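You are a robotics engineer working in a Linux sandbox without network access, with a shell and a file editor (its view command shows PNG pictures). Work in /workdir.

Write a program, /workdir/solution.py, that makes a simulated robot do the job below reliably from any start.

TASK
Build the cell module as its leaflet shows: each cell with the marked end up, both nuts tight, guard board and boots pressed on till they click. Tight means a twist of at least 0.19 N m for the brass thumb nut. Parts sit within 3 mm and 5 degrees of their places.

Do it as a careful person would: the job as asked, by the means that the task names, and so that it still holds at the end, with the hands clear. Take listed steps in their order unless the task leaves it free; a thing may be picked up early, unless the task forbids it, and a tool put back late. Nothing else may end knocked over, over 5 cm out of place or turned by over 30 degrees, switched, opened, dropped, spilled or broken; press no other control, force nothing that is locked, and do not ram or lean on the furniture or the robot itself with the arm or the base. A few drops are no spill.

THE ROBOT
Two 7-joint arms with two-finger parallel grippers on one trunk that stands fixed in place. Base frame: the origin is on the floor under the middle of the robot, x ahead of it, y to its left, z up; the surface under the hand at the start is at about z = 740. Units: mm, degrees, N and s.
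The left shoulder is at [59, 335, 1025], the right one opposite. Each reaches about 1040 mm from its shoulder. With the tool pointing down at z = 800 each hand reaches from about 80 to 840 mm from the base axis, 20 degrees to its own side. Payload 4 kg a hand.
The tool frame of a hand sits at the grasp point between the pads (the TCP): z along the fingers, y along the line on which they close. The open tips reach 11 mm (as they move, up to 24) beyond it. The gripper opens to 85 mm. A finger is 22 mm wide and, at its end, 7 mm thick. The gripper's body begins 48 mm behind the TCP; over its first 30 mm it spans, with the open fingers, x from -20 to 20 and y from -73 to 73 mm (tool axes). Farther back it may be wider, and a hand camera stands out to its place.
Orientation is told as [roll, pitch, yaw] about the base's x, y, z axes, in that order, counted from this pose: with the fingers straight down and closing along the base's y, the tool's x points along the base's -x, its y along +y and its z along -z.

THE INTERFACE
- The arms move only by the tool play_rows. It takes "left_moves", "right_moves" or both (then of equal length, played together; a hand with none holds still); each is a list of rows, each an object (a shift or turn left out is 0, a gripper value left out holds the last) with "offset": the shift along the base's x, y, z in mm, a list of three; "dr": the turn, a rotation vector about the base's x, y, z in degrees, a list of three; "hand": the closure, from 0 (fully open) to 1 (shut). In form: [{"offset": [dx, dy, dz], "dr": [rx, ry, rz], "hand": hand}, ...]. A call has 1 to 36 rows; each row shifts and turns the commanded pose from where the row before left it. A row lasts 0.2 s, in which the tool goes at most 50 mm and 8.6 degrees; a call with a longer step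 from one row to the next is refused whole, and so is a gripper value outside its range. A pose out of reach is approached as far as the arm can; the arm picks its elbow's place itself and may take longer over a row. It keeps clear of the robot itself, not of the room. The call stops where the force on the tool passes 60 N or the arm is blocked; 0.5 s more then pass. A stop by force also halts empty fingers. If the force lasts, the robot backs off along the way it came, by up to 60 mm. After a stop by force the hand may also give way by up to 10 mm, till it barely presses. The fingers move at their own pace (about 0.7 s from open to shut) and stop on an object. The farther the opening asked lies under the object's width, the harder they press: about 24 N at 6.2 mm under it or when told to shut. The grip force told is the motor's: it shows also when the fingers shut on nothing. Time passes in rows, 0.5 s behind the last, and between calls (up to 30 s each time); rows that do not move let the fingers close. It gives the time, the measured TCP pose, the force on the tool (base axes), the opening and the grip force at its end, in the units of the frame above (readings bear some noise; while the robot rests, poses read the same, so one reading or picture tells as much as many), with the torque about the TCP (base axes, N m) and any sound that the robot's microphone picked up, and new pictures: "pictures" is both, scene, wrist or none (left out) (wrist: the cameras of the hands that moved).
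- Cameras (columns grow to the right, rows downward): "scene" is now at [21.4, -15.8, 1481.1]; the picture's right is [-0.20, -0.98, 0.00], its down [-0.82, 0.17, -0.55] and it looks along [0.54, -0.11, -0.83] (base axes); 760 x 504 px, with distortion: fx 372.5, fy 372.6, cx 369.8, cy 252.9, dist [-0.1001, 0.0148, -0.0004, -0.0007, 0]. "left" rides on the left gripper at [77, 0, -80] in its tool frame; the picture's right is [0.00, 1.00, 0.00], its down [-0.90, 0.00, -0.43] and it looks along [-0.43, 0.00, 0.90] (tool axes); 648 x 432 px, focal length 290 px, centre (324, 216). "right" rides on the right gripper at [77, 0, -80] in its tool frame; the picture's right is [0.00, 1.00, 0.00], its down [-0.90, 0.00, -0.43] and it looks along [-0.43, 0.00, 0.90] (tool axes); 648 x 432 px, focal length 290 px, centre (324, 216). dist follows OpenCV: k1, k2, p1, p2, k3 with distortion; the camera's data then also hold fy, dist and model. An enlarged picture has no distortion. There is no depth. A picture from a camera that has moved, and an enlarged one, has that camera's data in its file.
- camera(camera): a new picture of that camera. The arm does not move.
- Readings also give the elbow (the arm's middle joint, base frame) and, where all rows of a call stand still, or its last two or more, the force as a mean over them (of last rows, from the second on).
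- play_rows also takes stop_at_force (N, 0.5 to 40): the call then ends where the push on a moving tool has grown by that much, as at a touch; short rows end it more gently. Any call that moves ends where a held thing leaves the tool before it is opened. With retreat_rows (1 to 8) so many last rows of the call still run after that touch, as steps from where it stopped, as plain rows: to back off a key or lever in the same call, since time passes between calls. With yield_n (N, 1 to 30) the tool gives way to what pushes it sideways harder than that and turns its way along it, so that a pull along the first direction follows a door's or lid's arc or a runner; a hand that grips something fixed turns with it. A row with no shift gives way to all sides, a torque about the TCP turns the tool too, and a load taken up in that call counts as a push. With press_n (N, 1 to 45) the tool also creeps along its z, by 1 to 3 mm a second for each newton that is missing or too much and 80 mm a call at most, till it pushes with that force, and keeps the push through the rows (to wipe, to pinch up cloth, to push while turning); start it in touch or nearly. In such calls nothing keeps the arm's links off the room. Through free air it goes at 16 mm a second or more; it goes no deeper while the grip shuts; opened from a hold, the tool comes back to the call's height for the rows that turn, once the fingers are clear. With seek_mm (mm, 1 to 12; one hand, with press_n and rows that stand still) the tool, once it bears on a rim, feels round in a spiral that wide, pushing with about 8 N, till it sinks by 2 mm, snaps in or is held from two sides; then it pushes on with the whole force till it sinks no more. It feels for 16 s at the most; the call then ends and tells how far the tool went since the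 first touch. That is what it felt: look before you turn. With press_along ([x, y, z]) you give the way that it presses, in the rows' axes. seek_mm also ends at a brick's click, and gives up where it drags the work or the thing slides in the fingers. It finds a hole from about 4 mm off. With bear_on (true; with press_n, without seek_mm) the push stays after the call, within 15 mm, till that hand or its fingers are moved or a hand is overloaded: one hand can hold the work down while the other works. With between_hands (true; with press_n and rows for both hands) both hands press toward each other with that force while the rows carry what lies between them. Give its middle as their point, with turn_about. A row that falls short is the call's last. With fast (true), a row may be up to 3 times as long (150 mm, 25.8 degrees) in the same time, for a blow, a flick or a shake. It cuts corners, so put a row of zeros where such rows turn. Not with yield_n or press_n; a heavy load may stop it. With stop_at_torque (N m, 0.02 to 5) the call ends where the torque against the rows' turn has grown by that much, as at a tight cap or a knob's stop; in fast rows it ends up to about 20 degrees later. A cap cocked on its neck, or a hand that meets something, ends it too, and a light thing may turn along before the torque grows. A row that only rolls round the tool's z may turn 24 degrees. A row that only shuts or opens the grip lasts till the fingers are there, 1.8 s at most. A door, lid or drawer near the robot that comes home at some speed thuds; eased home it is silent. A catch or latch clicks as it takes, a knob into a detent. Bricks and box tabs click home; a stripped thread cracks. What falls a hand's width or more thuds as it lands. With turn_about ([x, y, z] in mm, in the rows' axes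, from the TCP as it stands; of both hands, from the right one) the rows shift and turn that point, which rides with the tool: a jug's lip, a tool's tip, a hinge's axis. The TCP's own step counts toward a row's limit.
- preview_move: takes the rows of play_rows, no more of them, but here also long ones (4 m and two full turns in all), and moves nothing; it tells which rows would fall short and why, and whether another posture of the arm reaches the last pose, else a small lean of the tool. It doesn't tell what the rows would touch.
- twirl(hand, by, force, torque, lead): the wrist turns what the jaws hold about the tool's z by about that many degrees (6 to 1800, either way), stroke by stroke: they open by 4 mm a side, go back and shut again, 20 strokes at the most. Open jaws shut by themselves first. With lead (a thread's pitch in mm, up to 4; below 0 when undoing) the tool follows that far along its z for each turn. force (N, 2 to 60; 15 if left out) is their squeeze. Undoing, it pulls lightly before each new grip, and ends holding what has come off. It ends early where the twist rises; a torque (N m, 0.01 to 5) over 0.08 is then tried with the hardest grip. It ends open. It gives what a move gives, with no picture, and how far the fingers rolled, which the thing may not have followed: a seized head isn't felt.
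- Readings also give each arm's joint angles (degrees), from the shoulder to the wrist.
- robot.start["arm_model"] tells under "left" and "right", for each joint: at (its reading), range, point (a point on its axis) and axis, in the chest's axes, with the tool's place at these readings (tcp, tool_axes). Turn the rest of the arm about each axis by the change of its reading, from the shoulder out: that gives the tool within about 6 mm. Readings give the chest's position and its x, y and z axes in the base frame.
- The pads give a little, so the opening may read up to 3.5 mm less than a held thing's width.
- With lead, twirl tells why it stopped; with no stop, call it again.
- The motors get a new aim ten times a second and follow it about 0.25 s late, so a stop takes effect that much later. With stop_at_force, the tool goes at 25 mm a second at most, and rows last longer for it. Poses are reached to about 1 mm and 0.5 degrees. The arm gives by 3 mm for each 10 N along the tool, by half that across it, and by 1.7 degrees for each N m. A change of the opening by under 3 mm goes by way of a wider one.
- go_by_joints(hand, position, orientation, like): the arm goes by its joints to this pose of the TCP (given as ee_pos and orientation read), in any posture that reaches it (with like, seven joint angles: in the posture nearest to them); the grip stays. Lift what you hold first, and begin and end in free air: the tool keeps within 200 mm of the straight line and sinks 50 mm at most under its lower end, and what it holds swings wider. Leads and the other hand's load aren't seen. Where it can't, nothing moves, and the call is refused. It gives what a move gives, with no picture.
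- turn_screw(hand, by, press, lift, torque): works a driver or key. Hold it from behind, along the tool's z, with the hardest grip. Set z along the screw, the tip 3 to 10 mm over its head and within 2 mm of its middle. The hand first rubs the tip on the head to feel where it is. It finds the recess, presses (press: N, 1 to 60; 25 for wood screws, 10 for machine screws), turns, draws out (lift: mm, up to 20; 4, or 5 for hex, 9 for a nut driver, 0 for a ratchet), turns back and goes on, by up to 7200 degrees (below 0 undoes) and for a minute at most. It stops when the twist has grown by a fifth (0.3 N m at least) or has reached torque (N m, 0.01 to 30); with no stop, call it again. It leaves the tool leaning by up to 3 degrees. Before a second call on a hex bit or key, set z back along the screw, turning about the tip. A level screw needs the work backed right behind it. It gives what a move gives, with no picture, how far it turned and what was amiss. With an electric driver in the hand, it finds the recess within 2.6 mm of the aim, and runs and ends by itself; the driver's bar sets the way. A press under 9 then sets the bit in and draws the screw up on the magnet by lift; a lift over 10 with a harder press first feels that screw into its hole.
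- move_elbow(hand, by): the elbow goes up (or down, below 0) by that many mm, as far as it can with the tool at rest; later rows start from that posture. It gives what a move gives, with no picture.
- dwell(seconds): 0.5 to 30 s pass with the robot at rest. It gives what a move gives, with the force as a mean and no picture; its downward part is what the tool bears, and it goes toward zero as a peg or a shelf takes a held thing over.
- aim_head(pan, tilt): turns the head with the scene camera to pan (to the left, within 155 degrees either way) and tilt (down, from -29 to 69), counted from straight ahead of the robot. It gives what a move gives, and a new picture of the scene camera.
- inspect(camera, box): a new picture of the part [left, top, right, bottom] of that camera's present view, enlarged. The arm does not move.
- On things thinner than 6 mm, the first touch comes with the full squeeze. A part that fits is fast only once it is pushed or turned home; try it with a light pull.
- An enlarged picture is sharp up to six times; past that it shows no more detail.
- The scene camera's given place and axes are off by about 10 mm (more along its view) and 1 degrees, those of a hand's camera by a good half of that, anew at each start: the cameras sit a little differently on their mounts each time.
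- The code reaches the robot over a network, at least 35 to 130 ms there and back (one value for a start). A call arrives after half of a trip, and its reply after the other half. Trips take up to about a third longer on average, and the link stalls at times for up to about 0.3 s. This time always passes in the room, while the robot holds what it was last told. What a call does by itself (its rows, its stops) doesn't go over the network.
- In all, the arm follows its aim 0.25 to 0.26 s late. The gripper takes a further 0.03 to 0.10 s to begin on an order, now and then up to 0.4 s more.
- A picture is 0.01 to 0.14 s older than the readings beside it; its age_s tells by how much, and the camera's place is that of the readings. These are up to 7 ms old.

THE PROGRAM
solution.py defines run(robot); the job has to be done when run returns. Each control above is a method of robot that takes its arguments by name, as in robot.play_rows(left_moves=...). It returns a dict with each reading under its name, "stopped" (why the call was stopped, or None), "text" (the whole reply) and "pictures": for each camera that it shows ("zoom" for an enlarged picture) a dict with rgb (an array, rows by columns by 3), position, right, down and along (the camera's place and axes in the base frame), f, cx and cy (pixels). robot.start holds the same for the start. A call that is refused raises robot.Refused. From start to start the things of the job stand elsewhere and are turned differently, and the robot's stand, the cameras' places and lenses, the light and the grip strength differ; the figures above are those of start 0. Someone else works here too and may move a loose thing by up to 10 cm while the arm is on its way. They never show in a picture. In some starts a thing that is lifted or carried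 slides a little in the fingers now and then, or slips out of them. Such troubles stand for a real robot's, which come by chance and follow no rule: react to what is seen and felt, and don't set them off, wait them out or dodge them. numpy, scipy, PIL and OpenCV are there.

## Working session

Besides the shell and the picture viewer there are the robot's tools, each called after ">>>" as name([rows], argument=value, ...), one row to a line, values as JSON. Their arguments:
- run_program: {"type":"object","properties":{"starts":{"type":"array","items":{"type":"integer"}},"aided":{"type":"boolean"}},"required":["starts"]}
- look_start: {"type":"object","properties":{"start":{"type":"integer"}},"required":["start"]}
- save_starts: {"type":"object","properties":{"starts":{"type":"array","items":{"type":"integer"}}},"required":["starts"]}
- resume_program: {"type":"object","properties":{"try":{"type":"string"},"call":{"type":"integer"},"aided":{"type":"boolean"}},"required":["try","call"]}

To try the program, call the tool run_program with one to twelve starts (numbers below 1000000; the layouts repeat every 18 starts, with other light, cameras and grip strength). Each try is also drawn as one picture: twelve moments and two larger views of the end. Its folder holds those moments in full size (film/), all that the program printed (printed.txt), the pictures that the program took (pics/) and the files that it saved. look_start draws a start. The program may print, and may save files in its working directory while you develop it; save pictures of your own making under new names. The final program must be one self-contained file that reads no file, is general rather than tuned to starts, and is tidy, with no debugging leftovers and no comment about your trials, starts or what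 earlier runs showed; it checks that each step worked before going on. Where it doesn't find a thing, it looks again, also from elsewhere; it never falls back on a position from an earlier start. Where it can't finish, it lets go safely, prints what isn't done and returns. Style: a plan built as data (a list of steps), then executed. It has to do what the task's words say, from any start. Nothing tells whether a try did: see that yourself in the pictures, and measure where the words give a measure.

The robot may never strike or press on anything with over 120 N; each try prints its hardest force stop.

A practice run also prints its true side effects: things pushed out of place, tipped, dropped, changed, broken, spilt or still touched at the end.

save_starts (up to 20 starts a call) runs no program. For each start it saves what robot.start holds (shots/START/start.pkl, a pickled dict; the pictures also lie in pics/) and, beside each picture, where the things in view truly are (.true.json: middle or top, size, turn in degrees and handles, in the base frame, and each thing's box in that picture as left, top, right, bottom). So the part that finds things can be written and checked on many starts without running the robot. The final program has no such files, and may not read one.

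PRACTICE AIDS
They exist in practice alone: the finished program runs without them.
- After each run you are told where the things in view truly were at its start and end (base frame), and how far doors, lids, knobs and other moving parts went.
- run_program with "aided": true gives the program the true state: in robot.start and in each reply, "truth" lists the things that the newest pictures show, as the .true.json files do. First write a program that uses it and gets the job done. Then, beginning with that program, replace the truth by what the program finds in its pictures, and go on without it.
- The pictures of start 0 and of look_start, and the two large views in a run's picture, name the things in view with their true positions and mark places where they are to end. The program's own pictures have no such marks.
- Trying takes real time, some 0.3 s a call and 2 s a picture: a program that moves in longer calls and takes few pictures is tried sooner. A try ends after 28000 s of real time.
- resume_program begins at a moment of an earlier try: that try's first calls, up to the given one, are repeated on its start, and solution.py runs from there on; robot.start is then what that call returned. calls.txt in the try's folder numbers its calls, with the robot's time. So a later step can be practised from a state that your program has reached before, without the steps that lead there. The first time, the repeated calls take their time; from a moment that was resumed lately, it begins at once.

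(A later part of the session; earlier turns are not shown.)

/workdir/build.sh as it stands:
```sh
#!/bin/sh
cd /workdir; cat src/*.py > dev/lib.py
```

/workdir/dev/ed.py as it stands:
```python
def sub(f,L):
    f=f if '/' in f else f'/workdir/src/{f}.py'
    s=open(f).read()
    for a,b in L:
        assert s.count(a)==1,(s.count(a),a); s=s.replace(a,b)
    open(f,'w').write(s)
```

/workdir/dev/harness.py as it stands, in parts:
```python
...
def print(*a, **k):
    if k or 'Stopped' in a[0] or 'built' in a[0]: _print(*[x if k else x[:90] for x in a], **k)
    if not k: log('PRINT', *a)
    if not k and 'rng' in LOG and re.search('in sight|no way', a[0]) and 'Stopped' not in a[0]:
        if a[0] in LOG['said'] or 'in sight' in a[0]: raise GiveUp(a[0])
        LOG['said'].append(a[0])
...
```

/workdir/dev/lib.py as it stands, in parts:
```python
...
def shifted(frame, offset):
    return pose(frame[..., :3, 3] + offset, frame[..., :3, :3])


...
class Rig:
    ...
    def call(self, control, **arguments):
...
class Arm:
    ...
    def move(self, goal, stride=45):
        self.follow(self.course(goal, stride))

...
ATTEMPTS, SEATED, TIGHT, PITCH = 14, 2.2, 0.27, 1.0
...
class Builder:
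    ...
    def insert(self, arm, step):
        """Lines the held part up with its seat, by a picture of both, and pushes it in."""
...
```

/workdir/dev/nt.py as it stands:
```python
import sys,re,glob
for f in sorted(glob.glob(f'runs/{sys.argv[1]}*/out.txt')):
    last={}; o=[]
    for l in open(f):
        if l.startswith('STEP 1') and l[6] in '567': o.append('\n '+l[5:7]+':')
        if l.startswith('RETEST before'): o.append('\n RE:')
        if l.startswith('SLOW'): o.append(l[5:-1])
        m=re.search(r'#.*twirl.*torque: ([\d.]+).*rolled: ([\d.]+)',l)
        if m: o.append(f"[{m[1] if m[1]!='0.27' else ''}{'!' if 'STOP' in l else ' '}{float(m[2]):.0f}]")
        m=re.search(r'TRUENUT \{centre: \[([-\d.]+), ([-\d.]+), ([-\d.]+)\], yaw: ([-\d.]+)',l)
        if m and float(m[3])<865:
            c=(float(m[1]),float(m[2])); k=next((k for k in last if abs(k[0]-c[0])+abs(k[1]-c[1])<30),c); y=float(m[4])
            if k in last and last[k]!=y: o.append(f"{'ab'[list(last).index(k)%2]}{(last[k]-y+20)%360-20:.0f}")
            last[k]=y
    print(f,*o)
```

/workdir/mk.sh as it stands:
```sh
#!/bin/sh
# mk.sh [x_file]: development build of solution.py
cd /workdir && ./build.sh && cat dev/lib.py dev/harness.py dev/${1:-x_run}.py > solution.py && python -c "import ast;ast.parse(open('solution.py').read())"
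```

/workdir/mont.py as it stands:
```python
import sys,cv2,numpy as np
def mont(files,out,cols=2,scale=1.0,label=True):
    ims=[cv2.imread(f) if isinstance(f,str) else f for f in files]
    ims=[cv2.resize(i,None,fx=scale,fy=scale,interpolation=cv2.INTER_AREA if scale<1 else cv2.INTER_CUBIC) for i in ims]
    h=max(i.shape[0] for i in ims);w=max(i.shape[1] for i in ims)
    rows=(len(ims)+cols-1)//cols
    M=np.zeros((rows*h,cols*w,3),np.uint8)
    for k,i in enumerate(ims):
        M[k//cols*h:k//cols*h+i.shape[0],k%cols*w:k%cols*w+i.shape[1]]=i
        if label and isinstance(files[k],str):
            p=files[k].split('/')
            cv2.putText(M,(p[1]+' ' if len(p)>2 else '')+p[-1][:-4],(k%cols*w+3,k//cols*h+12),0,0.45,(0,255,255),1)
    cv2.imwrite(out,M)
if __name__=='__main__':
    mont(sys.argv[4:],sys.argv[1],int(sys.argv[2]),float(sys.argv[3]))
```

>>> run_program(starts=[90,91,92,93,94,95], aided=true)

```text
start 90: the program ran to its end; ended at 1491 s after 624 calls; force stops 0; side effects: none; picture: runs/031_start90/film.png
truly, at the start (base frame, mm): module base middle [408.0, -58.0, 798.0], turned -165.0 degrees; temperature sensor middle [546.0, 96.0, 769.0], turned 177.0 degrees; teal cell middle [415.0, 150.0, 775.0], turned 172.0 degrees; teal cell middle [616.0, 150.0, 781.0], turned 137.0 degrees; teal cell middle [510.0, 150.0, 781.0], turned -176.0 degrees; teal cell middle [669.0, 205.0, 781.0], turned -129.0 degrees; teal cell middle [563.0, 150.0, 781.0], turned -82.0 degrees; teal cell middle [616.0, 205.0, 781.0], turned -35.0 degrees; teal cell middle [563.0, 205.0, 781.0], turned 12.0 degrees; teal cell middle [669.0, 150.0, 781.0], turned 59.0 degrees; spacer sleeve middle [360.0, -305.0, 765.0], turned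 24.0 degrees; spacer sleeve middle [686.0, -346.0, 765.0], turned -119.0 degrees; upper cell holder middle [737.0, 15.0, 760.0], turned -90.0 degrees; copper bus plate middle [635.0, 50.0, 757.0], turned -90.0 degrees; copper bus plate middle [635.0, -35.0, 757.0], turned -90.0 degrees; clamp cover middle [737.0, -200.0, 764.0], turned -90.0 degrees
truly, at the end (base frame, mm): module base middle [408.0, -58.0, 798.0], turned -165.0 degrees; temperature sensor middle [408.0, -58.0, 778.0], turned -115.0 degrees; teal cell middle [400.0, -82.0, 790.0], turned -106.0 degrees; teal cell middle [389.0, -42.0, 790.0], turned 132.0 degrees; teal cell middle [416.0, -34.0, 791.0], turned 57.0 degrees; teal cell middle [373.0, -90.0, 789.0], turned 53.0 degrees; teal cell middle [443.0, -28.0, 791.0], turned 35.0 degrees; teal cell middle [454.0, -68.0, 791.0], turned 54.0 degrees; teal cell middle [362.0, -48.0, 789.0], turned -93.0 degrees; teal cell middle [427.0, -75.0, 791.0], turned 34.0 degrees; spacer sleeve middle [339.0, -77.0, 778.0], turned -49.0 degrees; upper cell holder middle [407.0, -59.0, 820.0], turned -165.0 degrees; copper bus plate middle [379.0, -66.0, 825.0], turned -166.0 degrees; copper bus plate middle [434.0, -52.0, 827.0], turned 14.0 degrees; clamp cover middle [407.0, -59.0, 835.0], turned 15.0 degrees; brass thumb nut middle [476.0, -41.0, 852.0], turned -35.0 degrees
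The module is built.

start 91: the program ran to its end; ended at 1508 s after 631 calls; force stops 0; side effects: none; picture: runs/031_start91/film.png
truly, at the start (base frame, mm): module base middle [462.0, -115.0, 798.0], turned 91.0 degrees; temperature sensor middle [713.0, 142.0, 769.0], turned -164.0 degrees; teal cell middle [349.0, 226.0, 775.0], turned 126.0 degrees; teal cell middle [631.0, 123.0, 781.0], turned 83.0 degrees; teal cell middle [559.0, 190.0, 781.0], turned -177.0 degrees; teal cell middle [718.0, 244.0, 781.0], turned -130.0 degrees; teal cell middle [612.0, 190.0, 781.0], turned -83.0 degrees; teal cell middle [665.0, 244.0, 781.0], turned -36.0 degrees; teal cell middle [612.0, 245.0, 781.0], turned 11.0 degrees; teal cell middle [718.0, 189.0, 781.0], turned 58.0 degrees; spacer sleeve middle [599.0, -129.0, 771.0], turned -15.0 degrees; spacer sleeve middle [654.0, -228.0, 771.0], turned 176.0 degrees; upper cell holder middle [784.0, 53.0, 760.0], turned -91.0 degrees; copper bus plate middle [683.0, 89.0, 757.0], turned -91.0 degrees; copper bus plate middle [682.0, 4.0, 757.0], turned -91.0 degrees; clamp cover middle [748.0, -164.0, 764.0], turned 83.0 degrees
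truly, at the end (base frame, mm): module base middle [461.0, -115.0, 798.0], turned 91.0 degrees; temperature sensor middle [462.0, -116.0, 778.0], turned 103.0 degrees; teal cell middle [440.0, -102.0, 789.0], turned 107.0 degrees; teal cell middle [483.0, -157.0, 792.0], turned 68.0 degrees; teal cell middle [440.0, -130.0, 789.0], turned 51.0 degrees; teal cell middle [439.0, -74.0, 789.0], turned 115.0 degrees; teal cell middle [441.0, -158.0, 789.0], turned 5.0 degrees; teal cell middle [482.0, -101.0, 791.0], turned -28.0 degrees; teal cell middle [482.0, -129.0, 792.0], turned -73.0 degrees; teal cell middle [481.0, -73.0, 791.0], turned -25.0 degrees; spacer sleeve middle [460.0, -44.0, 780.0], turned -7.0 degrees; spacer sleeve middle [464.0, -187.0, 780.0], turned -143.0 degrees; upper cell holder middle [459.0, -116.0, 819.0], turned -89.0 degrees; copper bus plate middle [459.0, -145.0, 826.0], turned -88.0 degrees; copper bus plate middle [458.0, -88.0, 826.0], turned 91.0 degrees; clamp cover middle [458.0, -116.0, 834.0], turned -89.0 degrees
The module is built.

start 92: the program ran to its end; ended at 1518 s after 608 calls; force stops 0; side effects: none; picture: runs/031_start92/film.png
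truly, at the start (base frame, mm): module base middle [393.0, 67.0, 798.0], turned -103.0 degrees; temperature sensor middle [503.0, 7.0, 769.0], turned 52.0 degrees; teal cell middle [445.0, 255.0, 775.0], turned 65.0 degrees; teal cell middle [616.0, 200.0, 781.0], turned 137.0 degrees; teal cell middle [510.0, 200.0, 781.0], turned -176.0 degrees; teal cell middle [669.0, 255.0, 781.0], turned -129.0 degrees; teal cell middle [589.0, -49.0, 781.0], turned -94.0 degrees; teal cell middle [616.0, 255.0, 781.0], turned -35.0 degrees; teal cell middle [563.0, 255.0, 781.0], turned 12.0 degrees; teal cell middle [669.0, 200.0, 781.0], turned 59.0 degrees; spacer sleeve middle [496.0, -37.0, 771.0], turned 32.0 degrees; spacer sleeve middle [571.0, 5.0, 771.0], turned -90.0 degrees; upper cell holder middle [737.0, 65.0, 760.0], turned -90.0 degrees; copper bus plate middle [635.0, 100.0, 757.0], turned -90.0 degrees; copper bus plate middle [635.0, 15.0, 757.0], turned -90.0 degrees; clamp cover middle [736.0, -164.0, 764.0], turned -111.0 degrees
truly, at the end (base frame, mm): module base middle [392.0, 68.0, 798.0], turned -103.0 degrees; temperature sensor middle [392.0, 67.0, 778.0], turned 61.0 degrees; teal cell middle [409.0, 49.0, 791.0], turned 67.0 degrees; teal cell middle [422.0, 103.0, 791.0], turned 74.0 degrees; teal cell middle [415.0, 76.0, 791.0], turned 174.0 degrees; teal cell middle [402.0, 22.0, 790.0], turned -63.0 degrees; teal cell middle [381.0, 113.0, 789.0], turned -42.0 degrees; teal cell middle [368.0, 59.0, 789.0], turned 128.0 degrees; teal cell middle [374.0, 86.0, 789.0], turned -69.0 degrees; teal cell middle [361.0, 31.0, 789.0], turned -41.0 degrees; spacer sleeve middle [375.0, -3.0, 779.0], turned 81.0 degrees; spacer sleeve middle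 [409.0, 138.0, 781.0], turned 99.0 degrees; upper cell holder middle [390.0, 68.0, 819.0], turned 77.0 degrees; copper bus plate middle [383.0, 40.0, 826.0], turned -104.0 degrees; copper bus plate middle [396.0, 95.0, 826.0], turned 77.0 degrees; clamp cover middle [390.0, 68.0, 834.0], turned 76.0 degrees
The module is built.

start 93: the program ran to its end; ended at 1788 s after 728 calls; force stops 0; side effects: none; picture: runs/031_start93/film.png
truly, at the start (base frame, mm): module base middle [419.0, -110.0, 798.0], turned -45.0 degrees; temperature sensor middle [563.0, 4.0, 769.0], turned -13.0 degrees; teal cell middle [425.0, 91.0, 750.0], turned -90.0 degrees; teal cell middle [616.0, 40.0, 781.0], turned 137.0 degrees; teal cell middle [510.0, 40.0, 781.0], turned -176.0 degrees; teal cell middle [669.0, 96.0, 781.0], turned -129.0 degrees; teal cell middle [563.0, 40.0, 781.0], turned -82.0 degrees; teal cell middle [616.0, 95.0, 781.0], turned -35.0 degrees; teal cell middle [563.0, 95.0, 781.0], turned 12.0 degrees; teal cell middle [669.0, 41.0, 781.0], turned 59.0 degrees; spacer sleeve middle [435.0, -380.0, 747.0], turned -77.0 degrees; spacer sleeve middle [668.0, -361.0, 771.0], turned 22.0 degrees; upper cell holder middle [738.0, -94.0, 760.0], turned -90.0 degrees; copper bus plate middle [636.0, -60.0, 757.0], turned -90.0 degrees; copper bus plate middle [637.0, -145.0, 757.0], turned -90.0 degrees; clamp cover middle [757.0, -344.0, 764.0], turned -95.0 degrees
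truly, at the end (base frame, mm): module base middle [419.0, -109.0, 798.0], turned -44.0 degrees; teal cell middle [415.0, -134.0, 791.0], turned -14.0 degrees; teal cell middle [394.0, -114.0, 790.0], turned -114.0 degrees; teal cell middle [374.0, -95.0, 789.0], turned -22.0 degrees; teal cell middle [435.0, -153.0, 792.0], turned 32.0 degrees; spacer sleeve middle [367.0, -59.0, 778.0], turned -179.0 degrees; upper cell holder middle [419.0, -109.0, 820.0], turned 136.0 degrees; copper bus plate middle [398.0, -89.0, 826.0], turned 136.0 degrees; clamp cover middle [419.0, -108.0, 835.0], turned 136.0 degrees; brass thumb nut middle [469.0, -158.0, 852.0], turned 56.0 degrees; brass thumb nut middle [366.0, -58.0, 848.0], turned -97.0 degrees; guard board middle [418.0, -108.0, 856.0], turned 136.0 degrees; black terminal boot middle [329.0, -58.0, 768.0], turned 160.0 degrees; red terminal boot middle [474.0, -199.0, 774.0], turned -101.0 degrees; teal t-shirt middle [602.0, -614.0, 770.0], its own corners (two of the hem, then the upper outer ends) [[636.0, -700.0, 803.0], [589.0, -692.0, 761.0], [765.0, -663.0, 772.0], [538.0, -699.0, 779.0]], the middle of its top edge [649.0, -660.0, 746.0], 15% lying open; folded blue t-shirt middle [588.0, 331.0, 769.0], turned -89.0 degrees
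The module is built.

start 94: the program ran to its end; ended at 1775 s after 746 calls; force stops 0; side effects: none; picture: runs/031_start94/film.png
truly, at the start (base frame, mm): module base middle [464.0, -118.0, 798.0], turned -21.0 degrees; temperature sensor middle [486.0, 26.0, 746.0], turned 100.0 degrees; teal cell middle [545.0, 140.0, 781.0], turned -169.0 degrees; teal cell middle [632.0, 7.0, 781.0], turned -118.0 degrees; teal cell middle [560.0, 50.0, 781.0], turned -176.0 degrees; teal cell middle [719.0, 105.0, 781.0], turned -129.0 degrees; teal cell middle [588.0, 4.0, 781.0], turned -72.0 degrees; teal cell middle [666.0, 105.0, 781.0], turned -35.0 degrees; teal cell middle [613.0, 105.0, 781.0], turned 12.0 degrees; teal cell middle [719.0, 50.0, 781.0], turned 59.0 degrees; spacer sleeve middle [657.0, -425.0, 771.0], turned -120.0 degrees; spacer sleeve middle [475.0, -304.0, 765.0], turned -64.0 degrees; upper cell holder middle [796.0, -93.0, 760.0], turned 86.0 degrees; copper bus plate middle [685.0, -50.0, 757.0], turned -90.0 degrees; copper bus plate middle [685.0, -135.0, 757.0], turned -90.0 degrees; clamp cover middle [787.0, -300.0, 764.0], turned -90.0 degrees
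truly, at the end (base frame, mm): module base middle [463.0, -118.0, 798.0], turned -21.0 degrees; teal cell middle [484.0, -103.0, 791.0], turned 156.0 degrees; teal cell middle [510.0, -113.0, 791.0], turned -42.0 degrees; teal cell middle [416.0, -122.0, 789.0], turned 136.0 degrees; teal cell middle [469.0, -143.0, 791.0], turned -99.0 degrees; teal cell middle [458.0, -93.0, 790.0], turned 138.0 degrees; teal cell middle [494.0, -153.0, 791.0], turned 107.0 degrees; spacer sleeve middle [396.0, -93.0, 778.0], turned -63.0 degrees; upper cell holder middle [462.0, -118.0, 820.0], turned -21.0 degrees; clamp cover middle [462.0, -118.0, 835.0], turned -21.0 degrees; brass thumb nut middle [529.0, -143.0, 852.0], turned 87.0 degrees; brass thumb nut middle [394.0, -91.0, 848.0], turned 92.0 degrees; guard board middle [461.0, -117.0, 855.0], turned -21.0 degrees; black terminal boot middle [360.0, -106.0, 768.0], turned 51.0 degrees; red terminal boot middle [549.0, -179.0, 774.0], turned 11.0 degrees; teal t-shirt middle [652.0, -614.0, 770.0], its own corners (two of the hem, then the upper outer ends) [[686.0, -700.0, 803.0], [639.0, -692.0, 761.0], [815.0, -663.0, 772.0], [588.0, -699.0, 779.0]], the middle of its top edge [699.0, -660.0, 746.0], 15% lying open
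The module is built.

start 95: the program ran to its end; ended at 1764 s after 722 calls; force stops 0; side effects: none; picture: runs/031_start95/film.png
truly, at the start (base frame, mm): module base middle [514.0, -15.0, 799.0], turned -173.0 degrees; temperature sensor middle [765.0, 241.0, 769.0], turned -60.0 degrees; teal cell middle [562.0, 239.0, 781.0], turned 164.0 degrees; teal cell middle [702.0, 99.0, 781.0], turned -89.0 degrees; teal cell middle [560.0, 150.0, 781.0], turned -176.0 degrees; teal cell middle [719.0, 205.0, 781.0], turned -129.0 degrees; teal cell middle [595.0, 109.0, 781.0], turned 35.0 degrees; teal cell middle [666.0, 205.0, 781.0], turned -35.0 degrees; teal cell middle [613.0, 205.0, 781.0], turned 12.0 degrees; teal cell middle [719.0, 150.0, 781.0], turned 59.0 degrees; spacer sleeve middle [427.0, -159.0, 765.0], turned 3.0 degrees; spacer sleeve middle [869.0, -166.0, 747.0], turned -97.0 degrees; upper cell holder middle [787.0, 15.0, 760.0], turned -90.0 degrees; copper bus plate middle [685.0, 50.0, 757.0], turned -90.0 degrees; copper bus plate middle [685.0, -35.0, 757.0], turned -90.0 degrees; clamp cover middle [787.0, -200.0, 764.0], turned -90.0 degrees
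truly, at the end (base frame, mm): module base middle [507.0, -14.0, 799.0], turned -175.0 degrees; temperature sensor middle [508.0, -14.0, 779.0], turned 145.0 degrees; teal cell middle [491.0, 5.0, 790.0], turned 103.0 degrees; teal cell middle [495.0, -36.0, 790.0], turned 132.0 degrees; teal cell middle [519.0, 8.0, 791.0], turned -91.0 degrees; teal cell middle [467.0, -39.0, 789.0], turned -104.0 degrees; teal cell middle [547.0, 11.0, 792.0], turned -55.0 degrees; teal cell middle [551.0, -31.0, 792.0], turned 44.0 degrees; teal cell middle [523.0, -34.0, 791.0], turned 72.0 degrees; teal cell middle [463.0, 2.0, 789.0], turned 63.0 degrees; spacer sleeve middle [579.0, -7.0, 783.0], turned -30.0 degrees; spacer sleeve middle [435.0, -21.0, 778.0], turned 61.0 degrees; upper cell holder middle [506.0, -14.0, 820.0], turned -175.0 degrees; copper bus plate middle [535.0, -12.0, 828.0], turned 6.0 degrees; copper bus plate middle [479.0, -17.0, 826.0], turned 5.0 degrees; clamp cover middle [506.0, -15.0, 835.0], turned 5.0 degrees
The module is built.
```

```bash
cd /workdir; python dev/nt.py 031 | sed 's/\[ 540\] //g'; grep "PRINT\|FINAL\|CRASH" runs/031_*/out.txt | grep -v "is built" | sed 's/runs.031_start//;s/.out.txt//' | cut -c1-170
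```

```text
runs/031_start90/out.txt 
 15: [!11] 
 16: [!51] 
 17: 
 RE: <0.1!0 -0.02 -0.08> <0.15!1 0.05 -0.05> <0.2 23 -0.02 -0.05> <0.25 23 0.00 0.08> <0.3 23 0.03 0.02> [!22] [0.5 90] 
 RE: <0.1!0 -0.04 -0.12> <0.15!1 0.09 -0.15> <0.2!1 -0.03 -0.13> <0.25!1 0.03 -0.04> <0.3!2 0.01 0.07> [!1] [0.5 90]
runs/031_start91/out.txt 
 15: [!22] 
 16: [!503] 
 17: 
 RE: <0.1!0 0.02 -0.02> <0.15!0 0.08 0.03> <0.2!0 0.07 0.16> <0.25!0 0.11 0.09> <0.3!4 0.09 0.08> [!2] [0.5 90] 
 RE: <0.1!10 0.01 -0.14> <0.15!10 -0.05 -0.05> <0.2!11 0.02 -0.03> <0.25!12 0.04 0.00> <0.3!13 -0.09 -0.06> [!11] [0.5 90]
runs/031_start92/out.txt 
 15: [!143] 
 16: [!12] 
 17: 
 RE: <0.1!0 0.09 0.01> <0.15!0 0.07 0.06> <0.2 23 0.05 -0.06> <0.25 23 0.04 -0.03> <0.3 23 0.07 -0.03> [!60] [0.5 90] 
 RE: <0.1!0 0.02 -0.06> <0.15 23 -0.01 -0.05> <0.2 23 0.00 -0.05> <0.25 23 0.01 -0.04> <0.3 24 0.00 -0.08> [ 90] [0.5 90]
runs/031_start93/out.txt 
 15: [!11] 
 16: [!2] 
 17: 
 RE: <0.1!0 0.01 -0.22> <0.15!0 0.00 -0.15> <0.2!1 0.04 -0.12> <0.25!1 0.03 -0.18> <0.3 23 -0.05 0.16> [!16] [0.5!17] 
 RE: <0.1!8 -0.05 -0.13> <0.15!8 0.01 -0.03> <0.2!8 -0.06 0.06> <0.25!8 -0.05 0.08> <0.3!9 -0.01 -0.02> [!2] [0.5!1]
runs/031_start94/out.txt 
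 15: [!11] 
 16: [!500] 
 17: 
 RE: <0.1!0 0.00 0.02> <0.15!0 0.03 0.01> <0.2!0 -0.01 0.01> <0.25!0 0.08 0.04> <0.3!1 0.02 -0.01> [!1] [0.5 90] 
 RE: <0.1!0 0.06 0.11> <0.15!0 0.03 0.04> <0.2!0 0.07 0.01> <0.25!0 0.07 0.06> <0.3!0 0.04 0.14> [!1] [0.5 90]
runs/031_start95/out.txt 
 15: [!12] 
 16: [!51] 
 17: 
 RE: <0.1!0 0.01 -0.09> <0.15!0 -0.03 -0.10> <0.2 23 0.05 0.12> <0.25 23 -0.03 0.08> <0.3 23 -0.04 -0.04> [!22] [0.5 90] 
 RE: <0.1!0 0.05 0.07> <0.15!0 0.04 0.05> <0.2!0 0.03 -0.05> <0.25!0 0.02 -0.05> <0.3!1 -0.02 -0.05> [!2] [0.5 90]
90:FINAL nut[-73.2 0. 99.5] nut[71.2 -0.2 99.9] board[-1.3 -0. 103.6] red boot[99.9 -26.4 16.] black boot[-102.4 -25.6 15.4]
91:PRINT temperature sensor: the sensor is not seen in its seat
91:FINAL nut[-72.5 -0.2 99.7] nut[71.4 -0.5 99.9] board[-1.2 0.1 104.1] red boot[102.6 -23.3 10.9] black boot[-102.7 -25.2 15.3]
92:FINAL nut[-73. 0.1 99.3] nut[71.1 0.9 99.1] board[-1.2 0. 103.5] red boot[100.3 -25.2 15.8] black boot[-101.9 -26.2 16.5]
93:PRINT upper holder: the right arm fell short by 137 mm (stopped in row 10 (right hand): the held thing left the tool; the commanded pose is now the measured one)
93:FINAL nut[-72.5 0.1 99.9] nut[71.7 -0.2 100.] board[-0.2 0.4 103.9] red boot[100.6 -26.2 17.] black boot[-101.1 -25.8 17.]
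94:PRINT cell with - up: the cell slipped out of the fingers
94:PRINT bus plate: the fingers did not get hold of the plate
94:PRINT thumb nut: the nut slipped out of the fingers
94:FINAL nut[-72.5 0.1 99.4] nut[71.9 0.2 99.5] board[-0.2 0.1 103.5] red boot[101.1 -25.2 15.4] black boot[-101.4 -25.9 15.9]
95:PRINT spacer sleeve: the sleeve does not go in
95:FINAL nut[-72.5 -0.1 99.9] nut[71.8 0.1 98.5] board[-0.2 0.9 103.5] red boot[100. -25.6 14.4] black boot[-102.4 -24.4 13.9]
```

```bash
cd /workdir; grep -c TRUENUT runs/031_*/out.txt; grep "RETEST" runs/031_start92/out.txt | cut -c1-200 | head -5;  grep TRUE runs/031_start92/out.txt | head -3; grep -n -A14 "RETEST before" runs/031_start92/out.txt | tail -16 | cut -c1-200
```

```text
runs/031_start90/out.txt:0
runs/031_start91/out.txt:0
runs/031_start92/out.txt:0
runs/031_start93/out.txt:0
runs/031_start94/out.txt:0
runs/031_start95/out.txt:0
RETEST before []
RETEST 0.1 []
RETEST 0.15 []
RETEST 0.2 []
RETEST 0.25 []
TRUE module base [-1.2 0.1 54.6] 3
TRUE temperature sensor [-0.3 0.4 34.6] 3
TRUE teal cell [13.3 20.7 46.8] 3
--
746:RETEST before []
747-  #577 t1428 r 3 [0. 0. 0.] F [0.2 0.5 0.3] w24.8 
748-  #578 t1429 r 29 [0. 0. 0.] {stop_at_torque: 0.1} F [-0.3 -0.1 1.1] w24.8 [86. 41. 60. 104. -40. 58. -13.] STOP stopped in row 3 (right hand): the torque grew by the amount asked; the commanded p
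749-  #579 t1430 r 3 [0. 0. 0.] F [0. -0.1 0.2] w34.9 
750-  #580 t1432 r 3 [0.1 0.1 0.1] F [-0.4 0.3 -0.1] w34.9 
751-SLOW <0.1!0 0.02 -0.06>
752-RETEST 0.1 []
753-  #582 t1433 r 3 [0. 0. 0.] F [-0.2 0.1 0.] w24.7 
754-  #583 t1440 r 29 [0. 0. 0.] {stop_at_torque: 0.15} F [-1.5 -0.3 0.1] w23.3 [88. 44. 66. 104. -45. 61. -33.] 
755-  #584 t1441 r 3 [0. 0. 0.] F [-0.1 -0.1 -0.1] w35.6 
756-  #585 t1443 r 5 [0.1 -0.2 0.] F [0.1 -0.1 0.2] w35.6 
757-SLOW <0.15 23 -0.01 -0.05>
758-RETEST 0.15 []
759-  #587 t1444 r 3 [0. 0. 0.] F [0.1 0.2 0.1] w24.9 
760-  #588 t1451 r 29 [0. 0. 0.] {stop_at_torque: 0.2} F [0.2 -0.1 -0.3] w23.3 [88. 43. 66. 104. -44. 61. -33.] 
```

```bash
cd /workdir; sed -n '574,580p' runs/031_start92/calls.txt | cut -c1-120; cat > solution.py <<'E'
import numpy as np, json
def run(robot):
    def names(r): return [t['name'].split()[-1] for t in r.get('truth') or []]
    print('start', names(robot.start))
    r=robot.inspect(camera='right', box=[274,280,374,346]); print('zoom', names(r))
    for c in ('right','left','scene'):
        r=robot.camera(camera=c); print(c, names(r), [(t['centre'],t['yaw']) for t in r['truth'] if 'nut' in t['name']])
    r=robot.inspect(camera='right', box=[274,280,374,346]); print('zoom', names(r))
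E
```

```text
574 1425.2 s play_rows
575 1426.5 s play_rows
576 1426.6 s inspect
577 1428.1 s play_rows
578 1429.1 s play_rows
579 1430.5 s play_rows
580 1431.6 s play_rows
```

>>> resume_program(try="031_start92", call=576, aided=true)

```text
start 92: the program ran to its end; ended at 1427 s after 5 calls; force stops 0; side effects: none; picture: runs/032_start92/film.png
truly, at the start (base frame, mm): module base middle [393.0, 67.0, 798.0], turned -103.0 degrees; temperature sensor middle [503.0, 7.0, 769.0], turned 52.0 degrees; teal cell middle [445.0, 255.0, 775.0], turned 65.0 degrees; teal cell middle [616.0, 200.0, 781.0], turned 137.0 degrees; teal cell middle [510.0, 200.0, 781.0], turned -176.0 degrees; teal cell middle [669.0, 255.0, 781.0], turned -129.0 degrees; teal cell middle [589.0, -49.0, 781.0], turned -94.0 degrees; teal cell middle [616.0, 255.0, 781.0], turned -35.0 degrees; teal cell middle [563.0, 255.0, 781.0], turned 12.0 degrees; teal cell middle [669.0, 200.0, 781.0], turned 59.0 degrees; spacer sleeve middle [496.0, -37.0, 771.0], turned 32.0 degrees; spacer sleeve middle [571.0, 5.0, 771.0], turned -90.0 degrees; upper cell holder middle [737.0, 65.0, 760.0], turned -90.0 degrees; copper bus plate middle [635.0, 100.0, 757.0], turned -90.0 degrees; copper bus plate middle [635.0, 15.0, 757.0], turned -90.0 degrees; clamp cover middle [736.0, -164.0, 764.0], turned -111.0 degrees
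truly, at the end (base frame, mm): module base middle [392.0, 68.0, 798.0], turned -103.0 degrees; teal cell middle [409.0, 49.0, 791.0], turned 67.0 degrees; teal cell middle [422.0, 103.0, 791.0], turned 74.0 degrees; teal cell middle [416.0, 76.0, 791.0], turned 174.0 degrees; teal cell middle [403.0, 22.0, 791.0], turned -63.0 degrees; teal cell middle [381.0, 113.0, 789.0], turned -42.0 degrees; teal cell middle [368.0, 59.0, 789.0], turned 128.0 degrees; teal cell middle [375.0, 86.0, 789.0], turned -69.0 degrees; spacer sleeve middle [376.0, -3.0, 779.0], turned 81.0 degrees; spacer sleeve middle [409.0, 138.0, 781.0], turned 99.0 degrees; upper cell holder middle [390.0, 68.0, 819.0], turned 77.0 degrees; copper bus plate middle [383.0, 40.0, 826.0], turned -104.0 degrees; copper bus plate middle [396.0, 95.0, 826.0], turned 77.0 degrees; clamp cover middle [390.0, 68.0, 834.0], turned 77.0 degrees; brass thumb nut middle [406.0, 138.0, 851.0], turned 77.0 degrees; brass thumb nut middle [373.0, -2.0, 849.0], turned 129.0 degrees
start ['base', 'sensor', 'cell', 'cell', 'cell', 'cell', 'cell', 'cell', 'cell', 'cell', 'sleeve', 'sleeve', 'holder', 'plate', 'plate', 'cover']
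zoom ['base', 'sensor', 'cell', 'cell', 'cell', 'cell', 'cell', 'cell', 'cell', 'cell', 'sleeve', 'sleeve', 'holder', 'plate', 'plate', 'cover']
right ['base', 'sensor', 'cell', 'cell', 'cell', 'cell', 'cell', 'cell', 'cell', 'cell', 'sleeve', 'sleeve', 'holder', 'plate', 'plate', 'cover'] []
left ['base', 'sensor', 'cell', 'cell', 'cell', 'cell', 'cell', 'cell', 'cell', 'cell', 'sleeve', 'sleeve', 'holder', 'plate', 'plate', 'cover'] []
scene ['base', 'cell', 'cell', 'cell', 'cell', 'cell', 'cell', 'cell', 'sleeve', 'sleeve', 'holder', 'plate', 'plate', 'cover', 'nut', 'nut'] [([406.0, 138.0, 851.0], 77.0), ([373.0, -2.0, 849.0], 129.0)]
zoom ['base', 'cell', 'cell', 'cell', 'cell', 'cell', 'cell', 'cell', 'sleeve', 'sleeve', 'holder', 'plate', 'plate', 'cover', 'nut', 'nut']
```

```bash
cd /workdir; cat > solution.py <<'E'
import numpy as np, json
def run(robot):
    robot.camera(camera='scene')
    def tell(tag,r):
        t=r.get('truth') or robot.inspect(camera='right', box=[274,280,374,346])['truth']
        print(tag,[x['yaw'] for x in t if 'nut' in x['name']],'yaw',r['right_orientation'][2],'T',r['right_ft_torque'][2],'w',r['right_opening'],'g',r['right_finger_force'],'!' if r['stopped'] else '',r.get('fingers rolled',''))
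    tell('shut',robot.play_rows(right_moves=[{'hand':1}]*3))
    for i in range(5): tell('turn',robot.play_rows(right_moves=[{'dr':[0,0,-1]}]*6))
    for i in range(2): tell('fast',robot.play_rows(right_moves=[{'dr':[0,0,-6]}]*4))
    robot.play_rows(right_moves=[{'hand':.58}]*3); tell('back',robot.play_rows(right_moves=[{'dr':[0,0,6]}]*13))
    for q in (.19,.27,.27,.35,.5): tell(f'twirl{q}',robot.twirl(hand='right',by=90,torque=q,lead=1))
E
```

```text
(no output)
```

>>> resume_program(try="031_start92", call=576, aided=true)

```text
start 92: the program ran to its end; ended at 1519 s after 16 calls; force stops 0; side effects: none; picture: runs/033_start92/film.png
truly, at the start (base frame, mm): module base middle [393.0, 67.0, 798.0], turned -103.0 degrees; temperature sensor middle [503.0, 7.0, 769.0], turned 52.0 degrees; teal cell middle [445.0, 255.0, 775.0], turned 65.0 degrees; teal cell middle [616.0, 200.0, 781.0], turned 137.0 degrees; teal cell middle [510.0, 200.0, 781.0], turned -176.0 degrees; teal cell middle [669.0, 255.0, 781.0], turned -129.0 degrees; teal cell middle [589.0, -49.0, 781.0], turned -94.0 degrees; teal cell middle [616.0, 255.0, 781.0], turned -35.0 degrees; teal cell middle [563.0, 255.0, 781.0], turned 12.0 degrees; teal cell middle [669.0, 200.0, 781.0], turned 59.0 degrees; spacer sleeve middle [496.0, -37.0, 771.0], turned 32.0 degrees; spacer sleeve middle [571.0, 5.0, 771.0], turned -90.0 degrees; upper cell holder middle [737.0, 65.0, 760.0], turned -90.0 degrees; copper bus plate middle [635.0, 100.0, 757.0], turned -90.0 degrees; copper bus plate middle [635.0, 15.0, 757.0], turned -90.0 degrees; clamp cover middle [736.0, -164.0, 764.0], turned -111.0 degrees
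truly, at the end (base frame, mm): module base middle [392.0, 67.0, 798.0], turned -104.0 degrees; teal cell middle [381.0, 113.0, 789.0], turned -42.0 degrees; teal cell middle [368.0, 58.0, 789.0], turned 128.0 degrees; teal cell middle [375.0, 86.0, 789.0], turned -69.0 degrees; teal cell middle [361.0, 31.0, 789.0], turned -41.0 degrees; spacer sleeve middle [375.0, -3.0, 779.0], turned 81.0 degrees; spacer sleeve middle [409.0, 137.0, 781.0], turned 99.0 degrees; upper cell holder middle [390.0, 68.0, 819.0], turned 76.0 degrees; copper bus plate middle [383.0, 40.0, 826.0], turned -104.0 degrees; copper bus plate middle [396.0, 95.0, 826.0], turned 76.0 degrees; clamp cover middle [390.0, 68.0, 834.0], turned 76.0 degrees; brass thumb nut middle [406.0, 137.0, 851.0], turned 77.0 degrees; brass thumb nut middle [373.0, -3.0, 849.0], turned 124.0 degrees; guard board middle [389.0, 68.0, 855.0], turned 77.0 degrees; black terminal boot middle [391.0, 172.0, 771.0], turned 28.0 degrees; red terminal boot middle [344.0, -25.0, 769.0], turned 91.0 degrees
shut [77.0, 129.0] yaw 176.3 T -0.01 w 24.6 g 20.9  
turn [77.0, 129.0] yaw 170.7 T 0.11 w 24.6 g 20.3  
turn [77.0, 129.0] yaw 164.5 T 0.02 w 24.6 g 20.5  
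turn [77.0, 129.0] yaw 158.4 T -0.01 w 23.5 g 20.8  
turn [77.0, 129.0] yaw 152.5 T 0.04 w 23.2 g 21.1  
turn [77.0, 127.0] yaw 146.9 T 0.29 w 23.6 g 21.2  
fast [77.0, 127.0] yaw 122.5 T 0.04 w 24.6 g 20.3  
fast [77.0, 127.0] yaw 99.1 T 0.23 w 24.0 g 20.7  
back [77.0, 127.0] yaw 176.5 T -0.01 w 36.0 g 0.0  
twirl0.19 [77.0, 126.0] yaw 147.4 T 0.01 w 37.7 g 0.0 ! 22.0
twirl0.27 [77.0, 125.0] yaw 56.7 T 0.01 w 35.6 g 0.0  90.0
twirl0.27 [77.0, 125.0] yaw 55.4 T -0.02 w 35.6 g 0.0 ! 1.0
twirl0.35 [77.0, 125.0] yaw 25.4 T 0.04 w 35.6 g 0.1  90.0
twirl0.5 [77.0, 124.0] yaw 55.4 T -0.01 w 37.7 g 0.1  90.0
```

```bash
cd /workdir; cat > solution.py <<'E'
import numpy as np, json
def run(robot):
    robot.camera(camera='scene')
    def tell(tag,r):
        t=r.get('truth') or robot.inspect(camera='right', box=[274,280,374,346])['truth']
        print(f"{tag}{[int(x['yaw']) for x in t if 'nut' in x['name']][-1]}/{r['right_orientation'][2]:.0f}:{r['right_ft_torque'][2]}{'!' if r['stopped'] else ''}{r.get('fingers rolled','')}",end=' ')
    tell('start',robot.play_rows(right_moves=[{'dr':[0,0,-6]}]*10))
    tell('shut',robot.play_rows(right_moves=[{'hand':1}]*3))
    for i in range(3): tell('undo',robot.play_rows(right_moves=[{'dr':[0,0,5]}]*4))
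    for i in range(34): tell('',robot.play_rows(right_moves=[{'dr':[0,0,-2.5]}]))
    robot.play_rows(right_moves=[{'hand':.58}]*3)
    for q in (.27,.35): tell(f'twirl{q} ',robot.twirl(hand='right',by=90,torque=q,lead=1))
E
```

```text
(no output)
```

>>> resume_program(try="031_start92", call=576, aided=true)

```text
start 92: the program ran to its end; ended at 1494 s after 43 calls; force stops 0; side effects: none; picture: runs/034_start92/film.png
truly, at the start (base frame, mm): module base middle [393.0, 67.0, 798.0], turned -103.0 degrees; temperature sensor middle [503.0, 7.0, 769.0], turned 52.0 degrees; teal cell middle [445.0, 255.0, 775.0], turned 65.0 degrees; teal cell middle [616.0, 200.0, 781.0], turned 137.0 degrees; teal cell middle [510.0, 200.0, 781.0], turned -176.0 degrees; teal cell middle [669.0, 255.0, 781.0], turned -129.0 degrees; teal cell middle [589.0, -49.0, 781.0], turned -94.0 degrees; teal cell middle [616.0, 255.0, 781.0], turned -35.0 degrees; teal cell middle [563.0, 255.0, 781.0], turned 12.0 degrees; teal cell middle [669.0, 200.0, 781.0], turned 59.0 degrees; spacer sleeve middle [496.0, -37.0, 771.0], turned 32.0 degrees; spacer sleeve middle [571.0, 5.0, 771.0], turned -90.0 degrees; upper cell holder middle [737.0, 65.0, 760.0], turned -90.0 degrees; copper bus plate middle [635.0, 100.0, 757.0], turned -90.0 degrees; copper bus plate middle [635.0, 15.0, 757.0], turned -90.0 degrees; clamp cover middle [736.0, -164.0, 764.0], turned -111.0 degrees
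truly, at the end (base frame, mm): module base middle [392.0, 67.0, 798.0], turned -104.0 degrees; teal cell middle [381.0, 113.0, 789.0], turned -42.0 degrees; teal cell middle [368.0, 58.0, 789.0], turned 128.0 degrees; teal cell middle [375.0, 86.0, 789.0], turned -69.0 degrees; teal cell middle [361.0, 31.0, 789.0], turned -41.0 degrees; spacer sleeve middle [375.0, -3.0, 779.0], turned 81.0 degrees; upper cell holder middle [390.0, 67.0, 819.0], turned 76.0 degrees; copper bus plate middle [383.0, 40.0, 826.0], turned -104.0 degrees; copper bus plate middle [396.0, 95.0, 826.0], turned 76.0 degrees; clamp cover middle [390.0, 68.0, 834.0], turned 76.0 degrees; brass thumb nut middle [406.0, 137.0, 851.0], turned 77.0 degrees; brass thumb nut middle [372.0, -3.0, 849.0], turned 124.0 degrees; guard board middle [389.0, 68.0, 855.0], turned 77.0 degrees; black terminal boot middle [391.0, 172.0, 771.0], turned 28.0 degrees; red terminal boot middle [344.0, -25.0, 769.0], turned 91.0 degrees; module kit board middle [625.0, 10.0, 749.0], turned -90.0 degrees
start129/116:0.0 shut129/116:-0.06 undo129/136:-0.04 undo132/156:-0.22 undo153/176:-0.12 151/174:0.11 149/172:0.12 147/169:0.13 144/167:0.15 142/164:0.11 140/162:0.16 138/159:0.18 135/157:0.11 133/154:0.24 131/152:0.24 129/150:0.23 127/147:0.2 127/144:0.22 127/142:0.2 127/139:0.2 126/137:0.19 126/134:0.17 126/132:0.18 126/129:0.14 126/127:0.11 126/124:0.05 126/122:0.06 126/119:0.08 126/117:0.02 126/114:0.0 126/111:-0.02 126/109:-0.08 126/106:-0.11 126/104:0.14 126/102:0.23 126/99:0.26 126/97:0.22 125/94:0.18 125/92:0.19 twirl0.27 125/53:-0.01!73.0 twirl0.35 124/23:0.0290.0
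```

```bash
cd /workdir; grep -c -i crack runs/03[01]*/out.txt runs/028*/out.txt | tr '\n' ' '; cat > /tmp/e4.py <<'E'
import sys; sys.path.insert(0,'/workdir/dev')
from ed import sub
sub('g_job',[
("ATTEMPTS, SEATED, TIGHT, PITCH = 14, 2.2, 0.27, 1.0","ATTEMPTS, SEATED = 14, 2.2\nPITCH, TIGHT, LAST_TWIST = 1.0, 0.23, 0.35"),
("""                return arm.move(shifted(arm.pose, 60 * self.bench.up), 15)""","""                self.rig.call('twirl', hand=arm.name, by=90, torque=LAST_TWIST, lead=PITCH)
                return arm.move(shifted(arm.pose, 60 * self.bench.up), 15)"""),
])
E
python /tmp/e4.py; ./mk.sh; echo; grep -B32 "PRINT spacer" runs/031_start95/out.txt | cut -c1-175; grep -B7 -A6 "PRINT temp" runs/031_start91/out.txt | cut -c1-175; python mont.py /tmp/m.png 1 0.5 runs/031_start91/final.jpg runs/031_start95/final.jpg
```

```text
runs/030_start85/out.txt:0 runs/031_start90/out.txt:0 runs/031_start91/out.txt:0 runs/031_start92/out.txt:0 runs/031_start93/out.txt:0 runs/031_start94/out.txt:0 runs/031_start95/out.txt:0 runs/028_start107/out.txt:0 runs/028_start85/out.txt:0 
  #316 t628 r 5 [-0.5 0. 14.] F [0.4 -0.2 0.] w14.7 L[84.5 -10. 37.4][-7.4 3.8 0.2] 
  #317 t629 r 4 [0.1 0. 12.8] F [0.1 -0.1 0.5] w14.7 L[83.2 -10.2 49.2][-7.3 4.3 -0.2] 
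  #318 t630 r 4 [-1.1 0. 13.7] F [0.4 0. 0.] w14.7 L[84.1 -10.2 63.3][-7.3 4.1 -0.1] 
  #319 t632 r 4 [-0.1 0. 12.3] F [0.3 0.7 0.1] w14.7 L[83.8 -9.4 74.5][-7.4 3.9 0.1] 
  #320 t633 r 4 [-0.6 0.5 13.7] F [0.5 -0.5 0.1] w14.7 L[84.3 -10. 88.3][-7.4 3.9 0.1] 
  #321 t635 r 4 [-0. 0.1 12.6] F [0.3 -0.5 -0.1] w14.7 L[84.1 -10.5 101.9][-7.3 4.2 0.1] 
  #322 t636 r 4 [-0.1 -0.1 11.7] F [-0. -0.4 0.1] w14.7 L[85. -10.1 113.2][-7.4 3.8 0.2] 
  #323 t638 r 4 [0.7 0.1 13.1] F [0.1 -0.2 -0.] w14.7 L[83.8 -9.9 126.8][-7.4 3.8 0.2] 
  fit55 measure_load sleeve at [429.5 -21.2 893.] moved [-0.57 -3.34 -1.02] [-0.89 0.58 0.12] agree [0.54 0.59 87.]
  fit56 fit_module base at [512.3 -14.5 799.8] moved [-1.13 1.03 -0.] [0. 0. 0.] agree [0.57 0.65 343.]
  module edges 0.51 of 941
  #326 t640 r 4 [5. -1.7 -7.6] F [-0.1 -0.3 0.1] w14.7 L[71.7 -0.5 118.2][0.2 0.1 -0.4] 
  #327 t641 r 3 [0. -0.5 -4.2] F [-0.1 0.2 0.] w14.7 L[71.8 -0.3 114.][0.2 0.1 0.1] 
  #328 t642 r 4 [0. 0. 0.] {press_n: 8} F [0. 0.1 -0.3] w14.7 L[71.8 0.1 101.7][0.2 0.1 0.1] 
  #329 t645 r 9 [0. 0. 0.] {press_n: 8} F [0.4 0. -0.1] w14.7 L[71.5 0.1 74.5][0.2 0.1 0.] 
  #330 t647 r 9 [0. 0. 0.] {press_n: 8} F [3.6 -0.8 2.] w14.7 L[69.1 1.6 58.6][0.4 0.1 -0.1] 
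  #331 t650 r 9 [0.7 -0.2 0.] {press_n: 8} F [4.5 -1.2 1.6] w14.7 L[69.3 1.5 45.4][0.3 0.1 0.] 
  #332 t652 r 9 [0.9 -0.2 0.] {press_n: 8} F [2.5 -0.8 2.8] w14.7 L[68.4 1.5 31.5][0.5 0.2 -0.1] 
  #333 t654 r 6 [0.5 -0.2 0.] {press_n: 8} F [1.2 -0.6 8.2] w14.7 L[68.3 1.4 31.4][0.7 0.3 -0.] 
  #334 t656 r 6 [0. 0. 0.] {press_n: 12} F [0.4 -1. 11.4] w14.7 L[68.2 1.4 31.2][0.8 0.3 -0.] 
  #335 t672 r 6 [0. 0. 0.] {press_n: 12, seek_mm: 3} F [0. -0.8 8.] w14.7 L[69.5 3. 30.1][0.5 0.3 -0.8] {the right tool went since the first touch: [-0.3, -1.7, -1.2]}
  #336 t689 r 5 [0. 0. 0.] {press_n: 12, seek_mm: 3} F [-0.5 0.1 7.9] w14.7 L[71. 3.2 28.8][0.5 -0.3 -3.5] {the right tool went since the first touch: [-1.8, 0.6, -1.3]}
  #337 t706 r 5 [0. 0. 0.] {press_n: 12, seek_mm: 3} F [-0.2 -0.8 7.9] w14.7 L[70.8 2.2 28.3][0.8 -0.3 0.9] {the right tool went since the first touch: [-0.2, -0.2, -0.8]}
  #338 t708 r 4 [-0.3 0. 12.2] F [2.2 -1. -0.] w14.7 L[72.5 2.1 36.1][-0. -0.2 0.] 
  #339 t709 r 3 [0.8 -0.1 4.3] F [0.4 0.2 0.4] w14.7 L[71.8 1.6 39.9][0.8 0. 0.9] 
  #340 t710 r 4 [0.7 -0.2 12.8] F [0.1 -0.1 0.3] w14.7 L[70.5 3.2 53.][0.7 -0.4 1.] 
  #341 t712 r 4 [-0.8 0.7 11.9] F [0.2 0.2 -0.1] w14.7 L[70.2 2. 66.1][0.7 -0.4 1.] 
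  #342 t713 r 4 [-0.9 -0.5 11.] F [-0.5 0.1 0.2] w14.7 L[71.5 1.2 76.5][0.8 0. 1.] 
  #343 t714 r 4 [0.4 -0.7 12.8] F [0. 0.2 0.] w14.7 L[70.8 2.6 89.7][0.8 -0.4 0.5] 
  #344 t716 r 4 [-0.5 0.1 11.8] F [0.2 0.1 0.1] w14.7 L[70.1 2.8 100.9][0.8 -0.5 1.1] 
  #345 t717 r 4 [-1.1 0.3 12.8] F [0. 0.3 0.] w14.7 L[71.1 2.3 113.9][0.9 0. 1.1] 
  #346 t719 r 4 [0.1 0.5 12.2] F [0. -0.1 -0.2] w14.7 L[70.6 1.1 126.4][0.9 -0.1 0.5] 
PRINT spacer sleeve: the sleeve does not go in
  #73 t190 l 4 [-0.5 0.1 -0.] {press_n: 6} F [-4.1 1.6 5.5] w12.1 L[0.1 1. 10.1][0.3 -0.4 0.1] 
  #74 t190 l 1 [-0.8 0.3 1.1] F [-3.1 0.7 4.4] w12.1 
  #75 t192 l 3 [0. 0. 0.] F [-0.1 -0.1 0.] w17.1 
  #76 t194 l 6 [-4.3 0.1 59.8] F [-0.3 0. 0.4] w17.1 
  fit4 fit_module base at [461.9 -115.2 799.2] moved [-0.12 -0.01 -0.01] [-0. 0. 0.05] agree [0.77 0.78 647.]
  module edges 0.77 of 647
  fit5 watch sensor at [463.2 -115.1 781.7] moved [-0.19 0.14 2.63] [-0.04 -0.01 -0.] agree [0.51 0.53 65.]
PRINT temperature sensor: the sensor is not seen in its seat
  #78 t199 l 19 [-12.4 619.8 196.2] F [-0.1 0.4 0.1] w17.1 [-48. 19. -33. 83. 10. 81. 105.] 
  #79 t204 l 18 [-42.1 -621.4 -92.3] F [0.3 -0.5 0.] w85.3 [36. 39. -47. 82. 52. 72. 86.] 
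  #81 t212 l 36 [12.5 32.1 2.6] F [0. -0.5 -0.3] w85.3 [48. 24. -1. 92. -2. 46. -123.] 
  #82 t213 l 2 [0. 0. 0.] F [0.1 0.1 -0.] w85.3 
  #84 t217 l 14 [73.4 14.7 -0.8] F [0.2 0.1 -0.2] w85.3 [24. 47. -21. 54. -4. 83. -55.] 
  #86 t221 l 12 [-23.6 -42.2 6.9] F [0.2 0. 0.1] w85.3 [39. 53. -22. 38. 14. 98. -23.] 
```

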